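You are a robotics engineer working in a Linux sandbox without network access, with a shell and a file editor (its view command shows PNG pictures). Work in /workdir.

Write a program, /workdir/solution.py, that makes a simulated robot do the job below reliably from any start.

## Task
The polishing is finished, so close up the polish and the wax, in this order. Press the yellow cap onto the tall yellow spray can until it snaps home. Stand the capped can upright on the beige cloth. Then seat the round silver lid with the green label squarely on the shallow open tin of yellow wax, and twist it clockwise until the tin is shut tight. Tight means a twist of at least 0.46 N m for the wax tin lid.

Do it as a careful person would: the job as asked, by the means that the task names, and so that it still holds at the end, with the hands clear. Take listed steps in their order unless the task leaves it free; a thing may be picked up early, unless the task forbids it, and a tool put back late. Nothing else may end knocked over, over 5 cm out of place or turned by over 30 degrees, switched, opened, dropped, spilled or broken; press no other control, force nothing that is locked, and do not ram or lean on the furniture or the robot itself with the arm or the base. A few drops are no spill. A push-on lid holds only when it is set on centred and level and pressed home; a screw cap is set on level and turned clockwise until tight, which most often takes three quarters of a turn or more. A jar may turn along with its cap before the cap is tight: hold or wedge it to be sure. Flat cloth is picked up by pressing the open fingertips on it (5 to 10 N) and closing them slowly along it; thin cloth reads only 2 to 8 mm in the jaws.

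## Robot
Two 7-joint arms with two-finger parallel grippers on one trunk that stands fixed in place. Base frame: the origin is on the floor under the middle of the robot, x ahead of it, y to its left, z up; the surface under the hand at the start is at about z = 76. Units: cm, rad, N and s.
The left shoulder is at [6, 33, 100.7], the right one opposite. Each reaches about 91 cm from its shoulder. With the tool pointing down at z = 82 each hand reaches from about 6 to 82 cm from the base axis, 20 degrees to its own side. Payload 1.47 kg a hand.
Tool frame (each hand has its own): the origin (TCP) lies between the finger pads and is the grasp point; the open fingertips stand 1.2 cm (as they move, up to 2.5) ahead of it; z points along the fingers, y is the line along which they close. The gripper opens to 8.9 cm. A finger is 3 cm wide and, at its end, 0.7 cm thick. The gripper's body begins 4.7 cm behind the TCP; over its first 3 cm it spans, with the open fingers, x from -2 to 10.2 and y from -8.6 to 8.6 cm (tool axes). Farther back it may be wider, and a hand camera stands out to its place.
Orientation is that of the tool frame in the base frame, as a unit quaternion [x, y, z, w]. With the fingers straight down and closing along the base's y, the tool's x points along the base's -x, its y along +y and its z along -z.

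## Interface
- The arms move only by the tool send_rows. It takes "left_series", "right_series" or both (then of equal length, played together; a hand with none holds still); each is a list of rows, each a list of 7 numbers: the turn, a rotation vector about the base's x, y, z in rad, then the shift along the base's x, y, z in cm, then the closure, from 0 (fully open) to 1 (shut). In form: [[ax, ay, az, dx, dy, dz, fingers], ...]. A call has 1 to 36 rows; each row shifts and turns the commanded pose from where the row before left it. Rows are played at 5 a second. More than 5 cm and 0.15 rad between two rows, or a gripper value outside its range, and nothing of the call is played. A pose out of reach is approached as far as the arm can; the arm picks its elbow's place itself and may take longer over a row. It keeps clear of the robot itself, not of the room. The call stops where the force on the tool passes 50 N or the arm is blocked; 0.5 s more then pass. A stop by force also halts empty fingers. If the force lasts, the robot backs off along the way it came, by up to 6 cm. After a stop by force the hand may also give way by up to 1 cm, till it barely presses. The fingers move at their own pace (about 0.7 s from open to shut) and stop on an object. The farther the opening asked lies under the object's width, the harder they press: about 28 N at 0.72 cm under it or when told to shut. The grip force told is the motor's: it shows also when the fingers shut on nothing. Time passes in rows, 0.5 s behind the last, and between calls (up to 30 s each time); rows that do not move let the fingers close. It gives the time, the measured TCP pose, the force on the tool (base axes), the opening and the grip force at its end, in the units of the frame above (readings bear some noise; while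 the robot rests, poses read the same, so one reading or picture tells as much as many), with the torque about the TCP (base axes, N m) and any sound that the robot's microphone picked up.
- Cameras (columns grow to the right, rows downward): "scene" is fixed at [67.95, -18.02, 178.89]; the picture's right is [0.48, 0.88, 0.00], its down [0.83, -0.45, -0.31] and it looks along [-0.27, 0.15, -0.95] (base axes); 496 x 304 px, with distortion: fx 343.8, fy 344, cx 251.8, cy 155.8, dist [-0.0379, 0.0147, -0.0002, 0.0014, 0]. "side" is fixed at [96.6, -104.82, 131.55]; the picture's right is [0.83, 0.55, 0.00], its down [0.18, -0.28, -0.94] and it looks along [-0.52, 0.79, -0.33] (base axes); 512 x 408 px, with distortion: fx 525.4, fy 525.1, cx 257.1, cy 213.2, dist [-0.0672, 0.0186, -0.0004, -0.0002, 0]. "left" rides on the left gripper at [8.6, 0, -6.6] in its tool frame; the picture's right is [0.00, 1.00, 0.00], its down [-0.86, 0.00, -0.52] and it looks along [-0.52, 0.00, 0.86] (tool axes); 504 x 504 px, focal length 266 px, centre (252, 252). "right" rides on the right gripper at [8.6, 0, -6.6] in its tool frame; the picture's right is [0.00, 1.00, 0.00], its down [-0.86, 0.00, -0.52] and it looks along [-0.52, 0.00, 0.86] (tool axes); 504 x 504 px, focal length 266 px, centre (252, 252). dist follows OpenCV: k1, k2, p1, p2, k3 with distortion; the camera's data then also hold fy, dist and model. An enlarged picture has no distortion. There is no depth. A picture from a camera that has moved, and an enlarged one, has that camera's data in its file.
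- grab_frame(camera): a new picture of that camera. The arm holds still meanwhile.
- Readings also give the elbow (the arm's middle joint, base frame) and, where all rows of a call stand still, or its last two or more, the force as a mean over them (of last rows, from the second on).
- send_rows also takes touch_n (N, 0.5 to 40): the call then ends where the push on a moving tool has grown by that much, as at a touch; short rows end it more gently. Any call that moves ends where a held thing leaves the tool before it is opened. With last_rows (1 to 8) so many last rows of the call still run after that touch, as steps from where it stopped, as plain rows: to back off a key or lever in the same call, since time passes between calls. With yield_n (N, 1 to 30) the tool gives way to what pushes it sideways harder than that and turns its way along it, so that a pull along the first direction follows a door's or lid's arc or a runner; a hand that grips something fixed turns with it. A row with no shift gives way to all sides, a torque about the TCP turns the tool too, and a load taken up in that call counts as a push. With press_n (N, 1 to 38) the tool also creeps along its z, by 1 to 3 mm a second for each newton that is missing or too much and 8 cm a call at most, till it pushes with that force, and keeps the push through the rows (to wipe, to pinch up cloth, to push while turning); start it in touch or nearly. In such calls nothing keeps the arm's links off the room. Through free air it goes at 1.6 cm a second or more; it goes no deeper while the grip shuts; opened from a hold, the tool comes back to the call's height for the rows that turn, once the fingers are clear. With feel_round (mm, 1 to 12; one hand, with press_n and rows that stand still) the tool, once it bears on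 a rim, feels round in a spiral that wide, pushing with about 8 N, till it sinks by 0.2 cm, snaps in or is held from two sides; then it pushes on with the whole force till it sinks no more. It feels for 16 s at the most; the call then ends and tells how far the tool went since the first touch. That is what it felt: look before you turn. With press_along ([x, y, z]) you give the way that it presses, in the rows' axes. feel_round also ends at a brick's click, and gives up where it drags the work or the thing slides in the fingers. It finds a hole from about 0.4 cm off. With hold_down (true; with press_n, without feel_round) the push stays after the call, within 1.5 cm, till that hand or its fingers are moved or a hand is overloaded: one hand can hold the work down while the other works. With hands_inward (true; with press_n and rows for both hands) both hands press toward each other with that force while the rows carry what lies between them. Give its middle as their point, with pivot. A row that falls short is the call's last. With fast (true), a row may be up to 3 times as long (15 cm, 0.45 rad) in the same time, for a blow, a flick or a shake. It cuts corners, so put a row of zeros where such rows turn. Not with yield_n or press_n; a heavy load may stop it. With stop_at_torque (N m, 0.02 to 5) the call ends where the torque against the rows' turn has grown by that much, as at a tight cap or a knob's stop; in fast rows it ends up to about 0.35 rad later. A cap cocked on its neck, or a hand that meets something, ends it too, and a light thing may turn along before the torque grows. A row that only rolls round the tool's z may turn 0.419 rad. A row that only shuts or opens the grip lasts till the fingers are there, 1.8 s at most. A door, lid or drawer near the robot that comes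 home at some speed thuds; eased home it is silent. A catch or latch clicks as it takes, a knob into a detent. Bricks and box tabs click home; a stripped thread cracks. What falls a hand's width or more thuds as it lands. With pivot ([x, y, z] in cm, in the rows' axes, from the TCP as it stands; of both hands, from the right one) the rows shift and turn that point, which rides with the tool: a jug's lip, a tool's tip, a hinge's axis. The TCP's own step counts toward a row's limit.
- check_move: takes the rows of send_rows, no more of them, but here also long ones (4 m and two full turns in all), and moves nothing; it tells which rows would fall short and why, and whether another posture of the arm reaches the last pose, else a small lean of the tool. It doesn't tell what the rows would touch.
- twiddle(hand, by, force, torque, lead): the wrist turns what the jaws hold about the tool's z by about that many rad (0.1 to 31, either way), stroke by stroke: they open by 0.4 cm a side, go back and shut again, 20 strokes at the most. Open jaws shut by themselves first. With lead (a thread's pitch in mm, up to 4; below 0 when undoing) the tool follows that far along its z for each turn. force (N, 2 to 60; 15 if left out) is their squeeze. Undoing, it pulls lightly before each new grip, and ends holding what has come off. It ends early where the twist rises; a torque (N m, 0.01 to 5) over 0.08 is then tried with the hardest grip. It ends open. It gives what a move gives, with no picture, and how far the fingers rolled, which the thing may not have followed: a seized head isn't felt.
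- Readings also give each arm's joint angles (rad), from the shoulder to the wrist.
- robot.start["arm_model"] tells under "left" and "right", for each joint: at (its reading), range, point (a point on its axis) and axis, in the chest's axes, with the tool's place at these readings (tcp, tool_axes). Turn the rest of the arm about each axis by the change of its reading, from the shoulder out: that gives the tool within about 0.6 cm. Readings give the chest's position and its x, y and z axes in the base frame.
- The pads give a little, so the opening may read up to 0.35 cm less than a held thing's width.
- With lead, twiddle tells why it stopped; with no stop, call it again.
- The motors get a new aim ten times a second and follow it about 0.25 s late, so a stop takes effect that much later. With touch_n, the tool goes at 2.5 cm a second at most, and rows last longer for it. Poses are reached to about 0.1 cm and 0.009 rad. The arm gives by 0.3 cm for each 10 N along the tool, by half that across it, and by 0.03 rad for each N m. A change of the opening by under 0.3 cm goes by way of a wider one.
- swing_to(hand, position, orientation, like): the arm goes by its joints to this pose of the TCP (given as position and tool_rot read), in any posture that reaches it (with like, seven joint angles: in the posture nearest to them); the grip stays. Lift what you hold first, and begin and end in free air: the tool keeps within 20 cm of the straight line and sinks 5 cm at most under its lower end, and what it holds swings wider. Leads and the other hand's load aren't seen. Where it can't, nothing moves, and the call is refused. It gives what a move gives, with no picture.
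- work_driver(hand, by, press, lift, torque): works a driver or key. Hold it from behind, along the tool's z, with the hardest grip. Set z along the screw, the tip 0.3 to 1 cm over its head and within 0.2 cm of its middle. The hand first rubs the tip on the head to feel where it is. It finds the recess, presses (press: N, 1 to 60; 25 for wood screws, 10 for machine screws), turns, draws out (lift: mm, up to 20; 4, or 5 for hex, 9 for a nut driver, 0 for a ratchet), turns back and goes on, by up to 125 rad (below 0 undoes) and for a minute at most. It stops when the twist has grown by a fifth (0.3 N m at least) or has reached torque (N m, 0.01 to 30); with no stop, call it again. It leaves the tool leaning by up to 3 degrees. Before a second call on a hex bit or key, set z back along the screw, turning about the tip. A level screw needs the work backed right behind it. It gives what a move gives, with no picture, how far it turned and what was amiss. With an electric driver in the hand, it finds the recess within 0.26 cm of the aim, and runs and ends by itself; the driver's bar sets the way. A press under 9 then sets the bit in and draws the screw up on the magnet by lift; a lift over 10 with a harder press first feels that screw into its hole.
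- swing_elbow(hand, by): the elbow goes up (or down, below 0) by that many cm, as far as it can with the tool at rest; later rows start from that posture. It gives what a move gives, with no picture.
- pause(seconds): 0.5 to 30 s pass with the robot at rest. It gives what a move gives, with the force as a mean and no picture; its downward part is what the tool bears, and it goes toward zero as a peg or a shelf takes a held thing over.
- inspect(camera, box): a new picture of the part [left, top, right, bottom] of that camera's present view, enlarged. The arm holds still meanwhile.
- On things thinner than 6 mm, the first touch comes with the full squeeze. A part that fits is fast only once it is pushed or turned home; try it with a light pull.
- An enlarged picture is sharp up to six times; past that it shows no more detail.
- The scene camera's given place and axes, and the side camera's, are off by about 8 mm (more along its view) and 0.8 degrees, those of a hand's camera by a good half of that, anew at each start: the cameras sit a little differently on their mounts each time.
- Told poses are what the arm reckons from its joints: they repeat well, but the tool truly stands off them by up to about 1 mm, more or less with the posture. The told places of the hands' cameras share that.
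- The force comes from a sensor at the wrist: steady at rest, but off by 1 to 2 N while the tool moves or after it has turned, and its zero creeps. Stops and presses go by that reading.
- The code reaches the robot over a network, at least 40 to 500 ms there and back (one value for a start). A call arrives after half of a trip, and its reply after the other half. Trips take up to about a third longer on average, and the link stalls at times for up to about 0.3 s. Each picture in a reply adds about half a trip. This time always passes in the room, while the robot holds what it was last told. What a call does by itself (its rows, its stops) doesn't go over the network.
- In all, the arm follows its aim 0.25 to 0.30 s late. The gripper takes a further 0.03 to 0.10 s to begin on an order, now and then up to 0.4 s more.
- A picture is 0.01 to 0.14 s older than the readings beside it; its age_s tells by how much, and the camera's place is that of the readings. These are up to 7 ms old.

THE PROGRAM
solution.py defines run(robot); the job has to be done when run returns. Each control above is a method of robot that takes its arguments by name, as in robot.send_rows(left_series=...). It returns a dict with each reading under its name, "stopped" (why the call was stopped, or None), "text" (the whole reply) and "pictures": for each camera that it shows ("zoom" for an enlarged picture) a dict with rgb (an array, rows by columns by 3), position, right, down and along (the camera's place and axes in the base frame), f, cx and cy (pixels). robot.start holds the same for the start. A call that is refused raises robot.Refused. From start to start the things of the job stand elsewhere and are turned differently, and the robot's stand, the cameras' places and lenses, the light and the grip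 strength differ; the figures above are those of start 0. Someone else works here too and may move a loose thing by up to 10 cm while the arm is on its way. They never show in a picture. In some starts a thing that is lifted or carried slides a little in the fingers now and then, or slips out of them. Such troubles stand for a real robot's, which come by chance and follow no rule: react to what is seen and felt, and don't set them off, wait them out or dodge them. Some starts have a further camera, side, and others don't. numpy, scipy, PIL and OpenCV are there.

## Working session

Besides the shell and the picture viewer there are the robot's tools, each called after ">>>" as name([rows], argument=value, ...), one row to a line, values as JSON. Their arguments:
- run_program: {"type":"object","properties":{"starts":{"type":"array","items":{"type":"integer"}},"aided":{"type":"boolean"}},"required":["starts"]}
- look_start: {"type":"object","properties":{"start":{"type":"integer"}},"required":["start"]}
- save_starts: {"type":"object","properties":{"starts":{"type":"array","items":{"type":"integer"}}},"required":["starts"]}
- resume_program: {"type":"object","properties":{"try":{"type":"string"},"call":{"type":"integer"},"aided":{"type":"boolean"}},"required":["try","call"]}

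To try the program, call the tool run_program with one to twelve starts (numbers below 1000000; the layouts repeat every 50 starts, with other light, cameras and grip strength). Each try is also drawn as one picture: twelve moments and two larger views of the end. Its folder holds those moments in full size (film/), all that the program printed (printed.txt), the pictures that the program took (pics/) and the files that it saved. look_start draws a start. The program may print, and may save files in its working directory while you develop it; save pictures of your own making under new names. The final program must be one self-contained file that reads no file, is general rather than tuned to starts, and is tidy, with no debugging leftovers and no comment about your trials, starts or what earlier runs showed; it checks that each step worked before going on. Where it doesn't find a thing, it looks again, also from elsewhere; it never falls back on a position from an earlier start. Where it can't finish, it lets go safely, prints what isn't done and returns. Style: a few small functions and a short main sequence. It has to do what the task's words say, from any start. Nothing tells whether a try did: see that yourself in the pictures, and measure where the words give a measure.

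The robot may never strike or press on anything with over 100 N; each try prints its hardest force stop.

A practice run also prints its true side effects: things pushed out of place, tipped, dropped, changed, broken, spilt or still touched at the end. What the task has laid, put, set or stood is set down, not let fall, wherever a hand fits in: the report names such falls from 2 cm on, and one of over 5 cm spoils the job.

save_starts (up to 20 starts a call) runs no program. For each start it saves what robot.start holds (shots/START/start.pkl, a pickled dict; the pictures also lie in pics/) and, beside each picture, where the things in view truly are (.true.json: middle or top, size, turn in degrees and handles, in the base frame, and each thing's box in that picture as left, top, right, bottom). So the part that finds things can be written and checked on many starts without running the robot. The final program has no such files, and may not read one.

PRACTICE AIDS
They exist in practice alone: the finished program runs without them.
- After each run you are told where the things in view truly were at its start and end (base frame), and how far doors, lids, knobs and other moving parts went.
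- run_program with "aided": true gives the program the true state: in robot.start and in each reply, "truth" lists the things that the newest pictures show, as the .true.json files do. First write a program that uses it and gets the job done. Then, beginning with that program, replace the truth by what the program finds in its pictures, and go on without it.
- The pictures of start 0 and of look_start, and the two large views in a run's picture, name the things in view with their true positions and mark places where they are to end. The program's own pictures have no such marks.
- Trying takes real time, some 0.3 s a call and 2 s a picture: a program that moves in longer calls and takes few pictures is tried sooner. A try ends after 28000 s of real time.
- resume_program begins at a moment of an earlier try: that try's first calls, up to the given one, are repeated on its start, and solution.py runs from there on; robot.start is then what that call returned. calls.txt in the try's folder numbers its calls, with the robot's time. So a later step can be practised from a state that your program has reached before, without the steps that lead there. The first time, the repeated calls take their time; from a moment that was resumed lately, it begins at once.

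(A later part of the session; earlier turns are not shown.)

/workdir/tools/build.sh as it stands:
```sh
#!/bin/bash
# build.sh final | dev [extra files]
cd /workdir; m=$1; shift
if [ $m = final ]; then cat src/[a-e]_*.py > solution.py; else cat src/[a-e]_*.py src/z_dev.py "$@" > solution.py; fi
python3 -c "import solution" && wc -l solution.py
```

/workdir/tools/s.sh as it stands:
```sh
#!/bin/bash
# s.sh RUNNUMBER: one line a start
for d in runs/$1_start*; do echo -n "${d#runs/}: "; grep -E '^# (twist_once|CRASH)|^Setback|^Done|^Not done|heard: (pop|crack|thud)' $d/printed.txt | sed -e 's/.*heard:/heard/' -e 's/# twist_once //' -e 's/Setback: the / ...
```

>>> run_program(starts=[119,120,121,122,123,124,125,126,127,128,129,130], aided=true)

```text
start 119: the program ran to its end; ended at 714 s after 385 calls; force stops 0; side effects: none; picture: runs/051_start119/film.png
truly, at the start (base frame, cm): furniture polish can middle [49.9, 12.4, 85.7], turned 111.0 degrees; polishing cloth middle [56.6, -32.0, 76.8], its own corners [[50.5, -19.0, 76.1], [58.4, -34.1, 76.1], [60.8, -44.9, 76.1], [70.4, -30.9, 76.1]], 70% lying open; wax tin middle [43.7, -6.7, 77.1], turned -155.0 degrees; wax tin lid middle [40.0, 3.0, 83.5], turned -90.0 degrees; maple test block middle [40.0, 3.0, 79.5], turned -90.0 degrees; lid middle [36.0, -25.0, 78.6], turned -90.0 degrees; cross screwdriver middle [54.5, -3.0, 77.5], turned -86.0 degrees; spare pickup middle [60.5, 2.0, 76.8], turned -90.0 degrees; bench brush middle [56.8, 21.9, 78.3], turned -90.0 degrees
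truly, at the end (base frame, cm): furniture polish can middle [57.5, -33.1, 85.9], turned 117.0 degrees; polishing cloth middle [56.7, -32.0, 76.6], its own corners [[50.6, -18.9, 76.1], [58.2, -34.1, 76.0], [60.9, -44.9, 76.1], [70.4, -30.9, 76.2]], 70% lying open; wax tin middle [43.7, -6.5, 77.1], turned -163.0 degrees; lid middle [57.4, -32.9, 95.1], turned -76.0 degrees; wax tin lid middle [43.7, -6.5, 78.1], turned 160.0 degrees
truly, parts that move: first tuning key turns from 0 (shut) to 360 (open) degrees: 0 at the start, 0 to 0 on the way, 0 at the end; second tuning key turns from 0 (shut) to 360 (open) degrees: 0 at the start, 0 to 0 on the way, 0 at the end; third tuning key turns from 0 (shut) to 360 (open) degrees: 0 at the start, 0 to 0 on the way, 0 at the end; fourth tuning key turns from 0 (shut) to 360 (open) degrees: -0 at the start, -0 to -0 on the way, -0 at the end; fifth tuning key turns from 0 (shut) to 360 (open) degrees: 0 at the start, 0 to 0 on the way, 0 at the end

start 120: the program ran to its end; ended at 602 s after 292 calls; force stops 0; side effects: none; picture: runs/051_start120/film.png
truly, at the start (base frame, cm): furniture polish can middle [40.8, 34.6, 85.7], turned -132.0 degrees; polishing cloth middle [61.6, -27.0, 76.8], its own corners [[55.5, -14.0, 76.1], [63.4, -29.1, 76.1], [65.8, -39.9, 76.1], [75.4, -25.9, 76.1]], 70% lying open; wax tin middle [43.8, -9.2, 77.1], turned -94.0 degrees; lid middle [41.0, -20.0, 78.6], turned -90.0 degrees; wax tin lid middle [45.0, 8.0, 83.5], turned -90.0 degrees; maple test block middle [45.0, 8.0, 79.5], turned -90.0 degrees; cross screwdriver middle [59.5, 2.0, 77.5], turned -86.0 degrees; penlight battery middle [69.0, -6.5, 78.5], turned -90.0 degrees
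truly, at the end (base frame, cm): furniture polish can middle [62.6, -27.4, 85.9], turned -135.0 degrees; polishing cloth middle [61.7, -27.0, 76.5], its own corners [[55.6, -13.9, 76.1], [63.2, -29.1, 76.0], [65.9, -39.9, 76.1], [75.4, -25.9, 76.1]], 70% lying open; wax tin middle [43.8, -8.9, 77.1], turned -106.0 degrees; lid middle [62.5, -27.2, 95.1], turned -100.0 degrees; wax tin lid middle [43.8, -8.9, 78.1], turned 165.0 degrees
truly, parts that move: first tuning key turns from 0 (shut) to 360 (open) degrees: 0 at the start, 0 to 0 on the way, 0 at the end; second tuning key turns from 0 (shut) to 360 (open) degrees: 0 at the start, 0 to 0 on the way, 0 at the end; third tuning key turns from 0 (shut) to 360 (open) degrees: 0 at the start, 0 to 0 on the way, 0 at the end; fourth tuning key turns from 0 (shut) to 360 (open) degrees: -0 at the start, -0 to -0 on the way, -0 at the end

start 121: the program ran to its end; ended at 532 s after 265 calls; force stops 0; side effects: none; picture: runs/051_start121/film.png
truly, at the start (base frame, cm): furniture polish can middle [33.9, 43.6, 85.7], turned -26.0 degrees; polishing cloth middle [61.6, -27.0, 76.8], its own corners [[55.6, -14.0, 76.1], [63.4, -29.1, 76.1], [65.9, -39.9, 76.1], [75.4, -25.9, 76.1]], 70% lying open; wax tin middle [34.7, 4.6, 77.1], turned -7.0 degrees; wax tin lid middle [45.0, 8.0, 83.5], turned -90.0 degrees; maple test block middle [45.0, 8.0, 79.5], turned -90.0 degrees; lid middle [41.0, -20.0, 78.6], turned -90.0 degrees
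truly, at the end (base frame, cm): furniture polish can middle [62.9, -27.8, 85.9], turned -27.0 degrees; polishing cloth middle [61.7, -27.0, 76.6], its own corners [[55.6, -13.9, 76.1], [63.2, -29.1, 76.0], [65.9, -39.9, 76.1], [75.4, -25.9, 76.2]], 70% lying open; wax tin middle [34.5, 5.1, 77.1], turned -19.0 degrees; lid middle [62.8, -27.6, 95.1], turned -91.0 degrees
truly, parts that move: first tuning key turns from 0 (shut) to 360 (open) degrees: 0 at the start, 0 to 0 on the way, 0 at the end; second tuning key turns from 0 (shut) to 360 (open) degrees: 0 at the start, 0 to 0 on the way, 0 at the end; third tuning key turns from 0 (shut) to 360 (open) degrees: 0 at the start, 0 to 0 on the way, 0 at the end; fourth tuning key turns from 0 (shut) to 360 (open) degrees: -0 at the start, -0 to -0 on the way, -0 at the end; fifth tuning key turns from 0 (shut) to 360 (open) degrees: 0 at the start, 0 to 0 on the way, 0 at the end

start 122: the program ran to its end; ended at 588 s after 311 calls; force stops 0; side effects: none; picture: runs/051_start122/film.png
truly, at the start (base frame, cm): furniture polish can middle [49.8, 50.6, 85.7], turned 57.0 degrees; polishing cloth middle [66.6, -22.0, 76.8], its own corners [[60.6, -9.0, 76.1], [68.4, -24.1, 76.1], [70.9, -34.9, 76.1], [80.4, -20.9, 76.1]], 70% lying open; wax tin middle [46.0, -2.7, 77.1], turned -45.0 degrees; wax tin lid middle [50.0, 13.0, 83.5], turned -90.0 degrees; lid middle [46.0, -15.0, 78.6], turned -90.0 degrees; maple test block middle [50.0, 13.0, 79.5], turned -90.0 degrees; cross screwdriver middle [64.5, 7.0, 77.5], turned -86.0 degrees
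truly, at the end (base frame, cm): furniture polish can middle [68.0, -22.3, 85.9], turned 58.0 degrees; polishing cloth middle [66.6, -22.0, 76.6], its own corners [[60.5, -8.9, 76.1], [68.1, -24.1, 76.0], [70.9, -34.9, 76.1], [80.4, -20.8, 76.2]], 70% lying open; wax tin middle [46.2, -2.1, 77.1], turned -68.0 degrees; lid middle [68.0, -22.1, 95.1], turned -88.0 degrees
truly, parts that move: first tuning key turns from 0 (shut) to 360 (open) degrees: 0 at the start, 0 to 0 on the way, 0 at the end; second tuning key turns from 0 (shut) to 360 (open) degrees: 0 at the start, 0 to 0 on the way, 0 at the end; third tuning key turns from 0 (shut) to 360 (open) degrees: 0 at the start, 0 to 0 on the way, 0 at the end; fourth tuning key turns from 0 (shut) to 360 (open) degrees: -0 at the start, -0 to -0 on the way, -0 at the end

start 123: the program ran to its end; ended at 555 s after 279 calls; force stops 0; side effects: none; picture: runs/051_start123/film.png
truly, at the start (base frame, cm): furniture polish can middle [46.0, 39.4, 85.7], turned 152.0 degrees; polishing cloth middle [56.6, -27.0, 76.8], its own corners [[50.5, -14.0, 76.1], [58.4, -29.1, 76.1], [60.8, -39.9, 76.1], [70.4, -25.9, 76.1]], 70% lying open; wax tin middle [29.3, -1.4, 77.1], turned -24.0 degrees; wax tin lid middle [40.0, 8.0, 83.5], turned -90.0 degrees; maple test block middle [40.0, 8.0, 79.5], turned -90.0 degrees; lid middle [36.0, -20.0, 78.6], turned -90.0 degrees; bench brush middle [56.8, 26.9, 78.3], turned -90.0 degrees; cross screwdriver middle [54.5, 2.0, 77.5], turned -86.0 degrees
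truly, at the end (base frame, cm): furniture polish can middle [58.0, -27.8, 85.9], turned 152.0 degrees; polishing cloth middle [56.6, -27.0, 76.6], its own corners [[50.6, -13.9, 76.1], [58.2, -29.1, 76.0], [60.9, -39.9, 76.1], [70.4, -25.8, 76.3]], 70% lying open; wax tin middle [29.2, -1.0, 77.1], turned -47.0 degrees; lid middle [57.9, -27.6, 95.1], turned -92.0 degrees; guitar neck middle [58.9, -50.7, 78.7], turned -90.0 degrees; bench brush middle [56.8, 26.9, 78.3], turned -90.0 degrees
truly, parts that move: first tuning key turns from 0 (shut) to 360 (open) degrees: 0 at the start, 0 to 0 on the way, 0 at the end; second tuning key turns from 0 (shut) to 360 (open) degrees: 0 at the start, 0 to 0 on the way, 0 at the end; third tuning key turns from 0 (shut) to 360 (open) degrees: 0 at the start, 0 to 0 on the way, 0 at the end; fourth tuning key turns from 0 (shut) to 360 (open) degrees: -0 at the start, -0 to -0 on the way, -0 at the end; fifth tuning key turns from 0 (shut) to 360 (open) degrees: 0 at the start, 0 to 0 on the way, 0 at the end

start 124: the program ran to its end; ended at 494 s after 264 calls; force stops 0; side effects: none; picture: runs/051_start124/film.png
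truly, at the start (base frame, cm): furniture polish can middle [37.4, 36.8, 85.7], turned -130.0 degrees; polishing cloth middle [61.6, -22.0, 76.8], its own corners [[55.5, -9.0, 76.1], [63.4, -24.1, 76.1], [65.9, -34.9, 76.1], [75.4, -20.9, 76.1]], 70% lying open; wax tin middle [38.9, 2.5, 77.1], turned 32.0 degrees; wax tin lid middle [45.0, 13.0, 83.5], turned -90.0 degrees; lid middle [41.0, -15.0, 78.6], turned -90.0 degrees; maple test block middle [45.0, 13.0, 79.5], turned -90.0 degrees; bench brush middle [61.8, 31.9, 78.3], turned -90.0 degrees; cross screwdriver middle [59.5, 7.0, 77.5], turned -86.0 degrees
truly, at the end (base frame, cm): furniture polish can middle [62.5, -22.3, 85.9], turned -130.0 degrees; polishing cloth middle [61.7, -22.0, 76.5], its own corners [[55.6, -8.9, 76.1], [63.2, -24.1, 76.0], [65.9, -35.0, 76.1], [75.4, -20.9, 76.2]], 70% lying open; wax tin middle [39.2, 2.4, 77.1], turned 26.0 degrees; lid middle [62.4, -22.0, 95.3], turned -90.0 degrees; guitar neck middle [63.9, -45.7, 78.7], turned -90.0 degrees
truly, parts that move: tools drawer slides from 0 (shut) to 400 (open) mm: 0 at the start, 0 to 0 on the way, 0 at the end; first tuning key turns from 0 (shut) to 360 (open) degrees: 0 at the start, 0 to 0 on the way, 0 at the end; second tuning key turns from 0 (shut) to 360 (open) degrees: 0 at the start, 0 to 0 on the way, 0 at the end; third tuning key turns from 0 (shut) to 360 (open) degrees: 0 at the start, 0 to 0 on the way, 0 at the end; fourth tuning key turns from 0 (shut) to 360 (open) degrees: -0 at the start, -0 to -0 on the way, -0 at the end; fifth tuning key turns from 0 (shut) to 360 (open) degrees: 0 at the start, 0 to 0 on the way, 0 at the end

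start 125: the program ran to its end; ended at 471 s after 261 calls; force stops 0; side effects: none; picture: runs/051_start125/film.png
truly, at the start (base frame, cm): furniture polish can middle [38.0, 16.6, 85.7], turned 2.0 degrees; polishing cloth middle [61.6, -27.0, 76.8], its own corners [[55.5, -14.0, 76.1], [63.4, -29.1, 76.1], [65.8, -39.9, 76.1], [75.4, -25.9, 76.1]], 70% lying open; wax tin middle [40.9, -5.2, 77.1], turned -178.0 degrees; wax tin lid middle [45.0, 8.0, 83.5], turned -90.0 degrees; maple test block middle [45.0, 8.0, 79.5], turned -90.0 degrees; lid middle [41.0, -20.0, 78.6], turned -90.0 degrees; cross screwdriver middle [59.5, 2.0, 77.5], turned -86.0 degrees
truly, at the end (base frame, cm): furniture polish can middle [63.1, -27.6, 85.9], turned 8.0 degrees; polishing cloth middle [61.7, -27.0, 76.5], its own corners [[55.6, -14.0, 76.1], [63.3, -29.1, 76.0], [65.9, -39.9, 76.1], [75.4, -25.9, 76.2]], 70% lying open; wax tin middle [41.0, -5.2, 77.1], turned 176.0 degrees; lid middle [63.0, -27.4, 95.1], turned -84.0 degrees; wax tin lid middle [41.0, -5.2, 78.1], turned 176.0 degrees
truly, parts that move: first tuning key turns from 0 (shut) to 360 (open) degrees: 0 at the start, 0 to 0 on the way, 0 at the end; second tuning key turns from 0 (shut) to 360 (open) degrees: 0 at the start, 0 to 0 on the way, 0 at the end; third tuning key turns from 0 (shut) to 360 (open) degrees: 0 at the start, 0 to 0 on the way, 0 at the end; fourth tuning key turns from 0 (shut) to 360 (open) degrees: -0 at the start, -0 to -0 on the way, -0 at the end

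start 126: the program ran to its end; ended at 583 s after 264 calls; force stops 0; side effects: none; picture: runs/051_start126/film.png
truly, at the start (base frame, cm): furniture polish can middle [44.2, 44.8, 85.7], turned 159.0 degrees; polishing cloth middle [66.6, -22.0, 76.8], its own corners [[60.6, -9.0, 76.1], [68.4, -24.1, 76.1], [70.9, -34.9, 76.1], [80.4, -20.9, 76.1]], 70% lying open; wax tin middle [43.9, 1.1, 77.1], turned 74.0 degrees; lid middle [46.0, -15.0, 78.6], turned -90.0 degrees; wax tin lid middle [50.0, 13.0, 83.5], turned -90.0 degrees; maple test block middle [50.0, 13.0, 79.5], turned -90.0 degrees
truly, at the end (base frame, cm): furniture polish can middle [67.6, -21.8, 85.9], turned 159.0 degrees; polishing cloth middle [66.6, -22.0, 76.6], its own corners [[60.6, -8.9, 76.1], [68.1, -24.1, 76.0], [70.9, -34.9, 76.1], [80.4, -20.8, 76.1]], 70% lying open; wax tin middle [43.9, 1.1, 77.1], turned 66.0 degrees; lid middle [67.6, -21.6, 95.1], turned -90.0 degrees
truly, parts that move: second tuning key turns from 0 (shut) to 360 (open) degrees: 0 at the start, 0 to 0 on the way, 0 at the end; third tuning key turns from 0 (shut) to 360 (open) degrees: 0 at the start, 0 to 0 on the way, 0 at the end; fourth tuning key turns from 0 (shut) to 360 (open) degrees: -0 at the start, -0 to -0 on the way, -0 at the end; fifth tuning key turns from 0 (shut) to 360 (open) degrees: 0 at the start, 0 to 0 on the way, 0 at the end; first tuning key turns from 0 (shut) to 360 (open) degrees: 0 at the start, 0 to 0 on the way, 0 at the end

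start 127: the program ran to its end; ended at 444 s after 233 calls; force stops 0; side effects: none; picture: runs/051_start127/film.png
truly, at the start (base frame, cm): furniture polish can middle [33.0, 12.0, 85.7], turned 77.0 degrees; polishing cloth middle [61.6, -27.0, 76.8], its own corners [[55.5, -14.0, 76.1], [63.4, -29.1, 76.1], [65.8, -39.9, 76.1], [75.4, -25.9, 76.1]], 70% lying open; wax tin middle [39.3, -7.9, 77.1], turned -114.0 degrees; lid middle [41.0, -20.0, 78.6], turned -90.0 degrees; wax tin lid middle [45.0, 8.0, 83.5], turned -90.0 degrees; maple test block middle [45.0, 8.0, 79.5], turned -90.0 degrees; cross screwdriver middle [59.5, 2.0, 77.5], turned -86.0 degrees
truly, at the end (base frame, cm): furniture polish can middle [63.1, -27.8, 85.9], turned 78.0 degrees; polishing cloth middle [61.6, -27.0, 76.6], its own corners [[55.6, -13.9, 76.1], [63.0, -29.2, 76.0], [65.9, -39.9, 76.1], [75.4, -25.8, 76.3]], 70% lying open; wax tin middle [39.5, -7.8, 77.1], turned -123.0 degrees; lid middle [63.1, -27.5, 95.1], turned -89.0 degrees; wax tin lid middle [39.5, -7.8, 78.1], turned 159.0 degrees
truly, parts that move: first tuning key turns from 0 (shut) to 360 (open) degrees: 0 at the start, 0 to 0 on the way, 0 at the end; second tuning key turns from 0 (shut) to 360 (open) degrees: 0 at the start, 0 to 0 on the way, 0 at the end; third tuning key turns from 0 (shut) to 360 (open) degrees: 0 at the start, 0 to 0 on the way, 0 at the end; fourth tuning key turns from 0 (shut) to 360 (open) degrees: -0 at the start, -0 to -0 on the way, -0 at the end; fifth tuning key turns from 0 (shut) to 360 (open) degrees: 0 at the start, 0 to 0 on the way, 0 at the end

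start 128: the program ran to its end; ended at 558 s after 263 calls; force stops 0; side effects: none; picture: runs/051_start128/film.png
truly, at the start (base frame, cm): furniture polish can middle [49.5, 33.6, 85.7], turned 39.0 degrees; polishing cloth middle [56.6, -32.0, 76.8], its own corners [[50.5, -19.0, 76.1], [58.4, -34.1, 76.1], [60.8, -44.9, 76.1], [70.4, -30.9, 76.1]], 70% lying open; wax tin middle [33.1, -9.2, 77.1], turned -33.0 degrees; lid middle [36.0, -25.0, 78.6], turned -90.0 degrees; wax tin lid middle [40.0, 3.0, 83.5], turned -90.0 degrees; maple test block middle [40.0, 3.0, 79.5], turned -90.0 degrees; cross screwdriver middle [54.5, -3.0, 77.5], turned -86.0 degrees; penlight battery middle [64.0, -11.5, 78.5], turned -90.0 degrees; bench brush middle [56.8, 21.9, 78.3], turned -90.0 degrees
truly, at the end (base frame, cm): furniture polish can middle [57.5, -32.3, 85.9], turned 42.0 degrees; polishing cloth middle [56.7, -32.0, 76.5], its own corners [[50.6, -19.0, 76.1], [58.3, -34.1, 76.0], [60.9, -44.9, 76.1], [70.4, -30.9, 76.2]], 69% lying open; wax tin middle [33.2, -9.0, 77.1], turned -38.0 degrees; lid middle [57.5, -32.1, 95.1], turned -91.0 degrees; wax tin lid middle [33.2, -9.0, 78.1], turned 164.0 degrees
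truly, parts that move: first tuning key turns from 0 (shut) to 360 (open) degrees: 0 at the start, 0 to 0 on the way, 0 at the end; second tuning key turns from 0 (shut) to 360 (open) degrees: 0 at the start, 0 to 0 on the way, 0 at the end; third tuning key turns from 0 (shut) to 360 (open) degrees: 0 at the start, 0 to 0 on the way, 0 at the end; fourth tuning key turns from 0 (shut) to 360 (open) degrees: -0 at the start, -0 to -0 on the way, -0 at the end; fifth tuning key turns from 0 (shut) to 360 (open) degrees: 0 at the start, 0 to 0 on the way, 0 at the end

start 129: the program ran to its end; ended at 512 s after 264 calls; force stops 0; side effects: none; picture: runs/051_start129/film.png
truly, at the start (base frame, cm): furniture polish can middle [39.6, 46.9, 85.7], turned 16.0 degrees; polishing cloth middle [61.6, -27.0, 76.8], its own corners [[55.5, -14.0, 76.1], [63.4, -29.1, 76.1], [65.8, -39.9, 76.1], [75.4, -25.9, 76.1]], 70% lying open; wax tin middle [49.6, -3.2, 77.1], turned -47.0 degrees; lid middle [41.0, -20.0, 78.6], turned -90.0 degrees; wax tin lid middle [45.0, 8.0, 83.5], turned -90.0 degrees; maple test block middle [45.0, 8.0, 79.5], turned -90.0 degrees; bench brush middle [61.8, 26.9, 78.3], turned -90.0 degrees; cross screwdriver middle [59.5, 2.0, 77.5], turned -86.0 degrees
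truly, at the end (base frame, cm): furniture polish can middle [63.0, -27.8, 85.9], turned 16.0 degrees; polishing cloth middle [61.7, -27.0, 76.5], its own corners [[55.6, -13.9, 76.1], [63.2, -29.1, 76.0], [65.9, -39.9, 76.1], [75.4, -25.9, 76.2]], 70% lying open; wax tin middle [49.7, -3.2, 77.1], turned -54.0 degrees; lid middle [62.9, -27.5, 95.1], turned -93.0 degrees
truly, parts that move: first tuning key turns from 0 (shut) to 360 (open) degrees: 0 at the start, 0 to 0 on the way, 0 at the end; second tuning key turns from 0 (shut) to 360 (open) degrees: 0 at the start, 0 to 0 on the way, 0 at the end; third tuning key turns from 0 (shut) to 360 (open) degrees: 0 at the start, 0 to 0 on the way, 0 at the end; fourth tuning key turns from 0 (shut) to 360 (open) degrees: -0 at the start, -0 to -0 on the way, -0 at the end; fifth tuning key turns from 0 (shut) to 360 (open) degrees: 0 at the start, 0 to 0 on the way, 0 at the end

start 130: the program ran to its end; ended at 1230 s after 649 calls; force stops 0; side effects: none; picture: runs/051_start130/film.png
truly, at the start (base frame, cm): furniture polish can middle [36.3, 39.3, 85.7], turned 15.0 degrees; polishing cloth middle [61.6, -22.0, 76.8], its own corners [[55.6, -9.0, 76.1], [63.4, -24.1, 76.1], [65.9, -34.9, 76.1], [75.4, -20.9, 76.1]], 70% lying open; wax tin middle [44.8, 1.3, 77.1], turned 89.0 degrees; wax tin lid middle [45.0, 13.0, 83.5], turned -90.0 degrees; lid middle [41.0, -15.0, 78.6], turned -90.0 degrees; maple test block middle [45.0, 13.0, 79.5], turned -90.0 degrees
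truly, at the end (base frame, cm): furniture polish can middle [47.1, -23.2, 85.7], turned 9.0 degrees; polishing cloth middle [61.9, -22.1, 76.6], its own corners [[55.6, -9.0, 76.1], [63.4, -24.1, 76.1], [66.7, -35.1, 76.1], [75.8, -20.7, 76.1]], 72% lying open; wax tin middle [44.8, 1.3, 77.1], turned 89.0 degrees; lid middle [36.9, -11.0, 78.6], turned -98.0 degrees; wax tin lid middle [45.0, 13.0, 83.5], turned -90.0 degrees; maple test block middle [45.0, 13.0, 79.5], turned -90.0 degrees; cross screwdriver middle [59.5, 7.0, 77.5], turned -86.0 degrees
truly, parts that move: first tuning key turns from 0 (shut) to 360 (open) degrees: 0 at the start, 0 to 0 on the way, 0 at the end; second tuning key turns from 0 (shut) to 360 (open) degrees: 0 at the start, 0 to 0 on the way, 0 at the end; third tuning key turns from 0 (shut) to 360 (open) degrees: 0 at the start, 0 to 0 on the way, 0 at the end; fourth tuning key turns from 0 (shut) to 360 (open) degrees: -0 at the start, -0 to -0 on the way, -0 at the end; fifth tuning key turns from 0 (shut) to 360 (open) degrees: 0 at the start, 0 to 0 on the way, 0 at the end
```

```bash
cd /workdir; bash tools/s.sh 051 500; bash tools/build.sh final
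```

```text
051_start119: heard pop stopped in row 4 (right hand): the force on the tool changed by as much as was asked;!cap came off the can;2 !capped can slid down to the bench;0.12;0.96;Done.;
051_start120: !capped can slid in the fingers;0.17;0.86;Done.;
051_start121: 0.11;0.77;Done.;
051_start122: 0.09;0.08;0.09;0.53;0.72;Done.;
051_start123: 0.09;0.22;0.77;Done.;
051_start124: 0.56;0.85;Done.;
051_start125: !capped can slid down to the bench;0.48;0.86;Done.;
051_start126: 0.47;0.88;Done.;
051_start127: 0.28;0.76;Done.;
051_start128: !spray can slid in the fingers;0.42;0.75;Done.;
051_start129: 0.43;0.77;Done.;
051_start130: 4 !spray can slipped out of the fingers;2 !cloth is not where it was;2 !capped can slid in the fingers;!cloth is not where it was;heard pop;!cap came off the can;# CRASH Traceback (most recent call last):;
1171 solution.py
```

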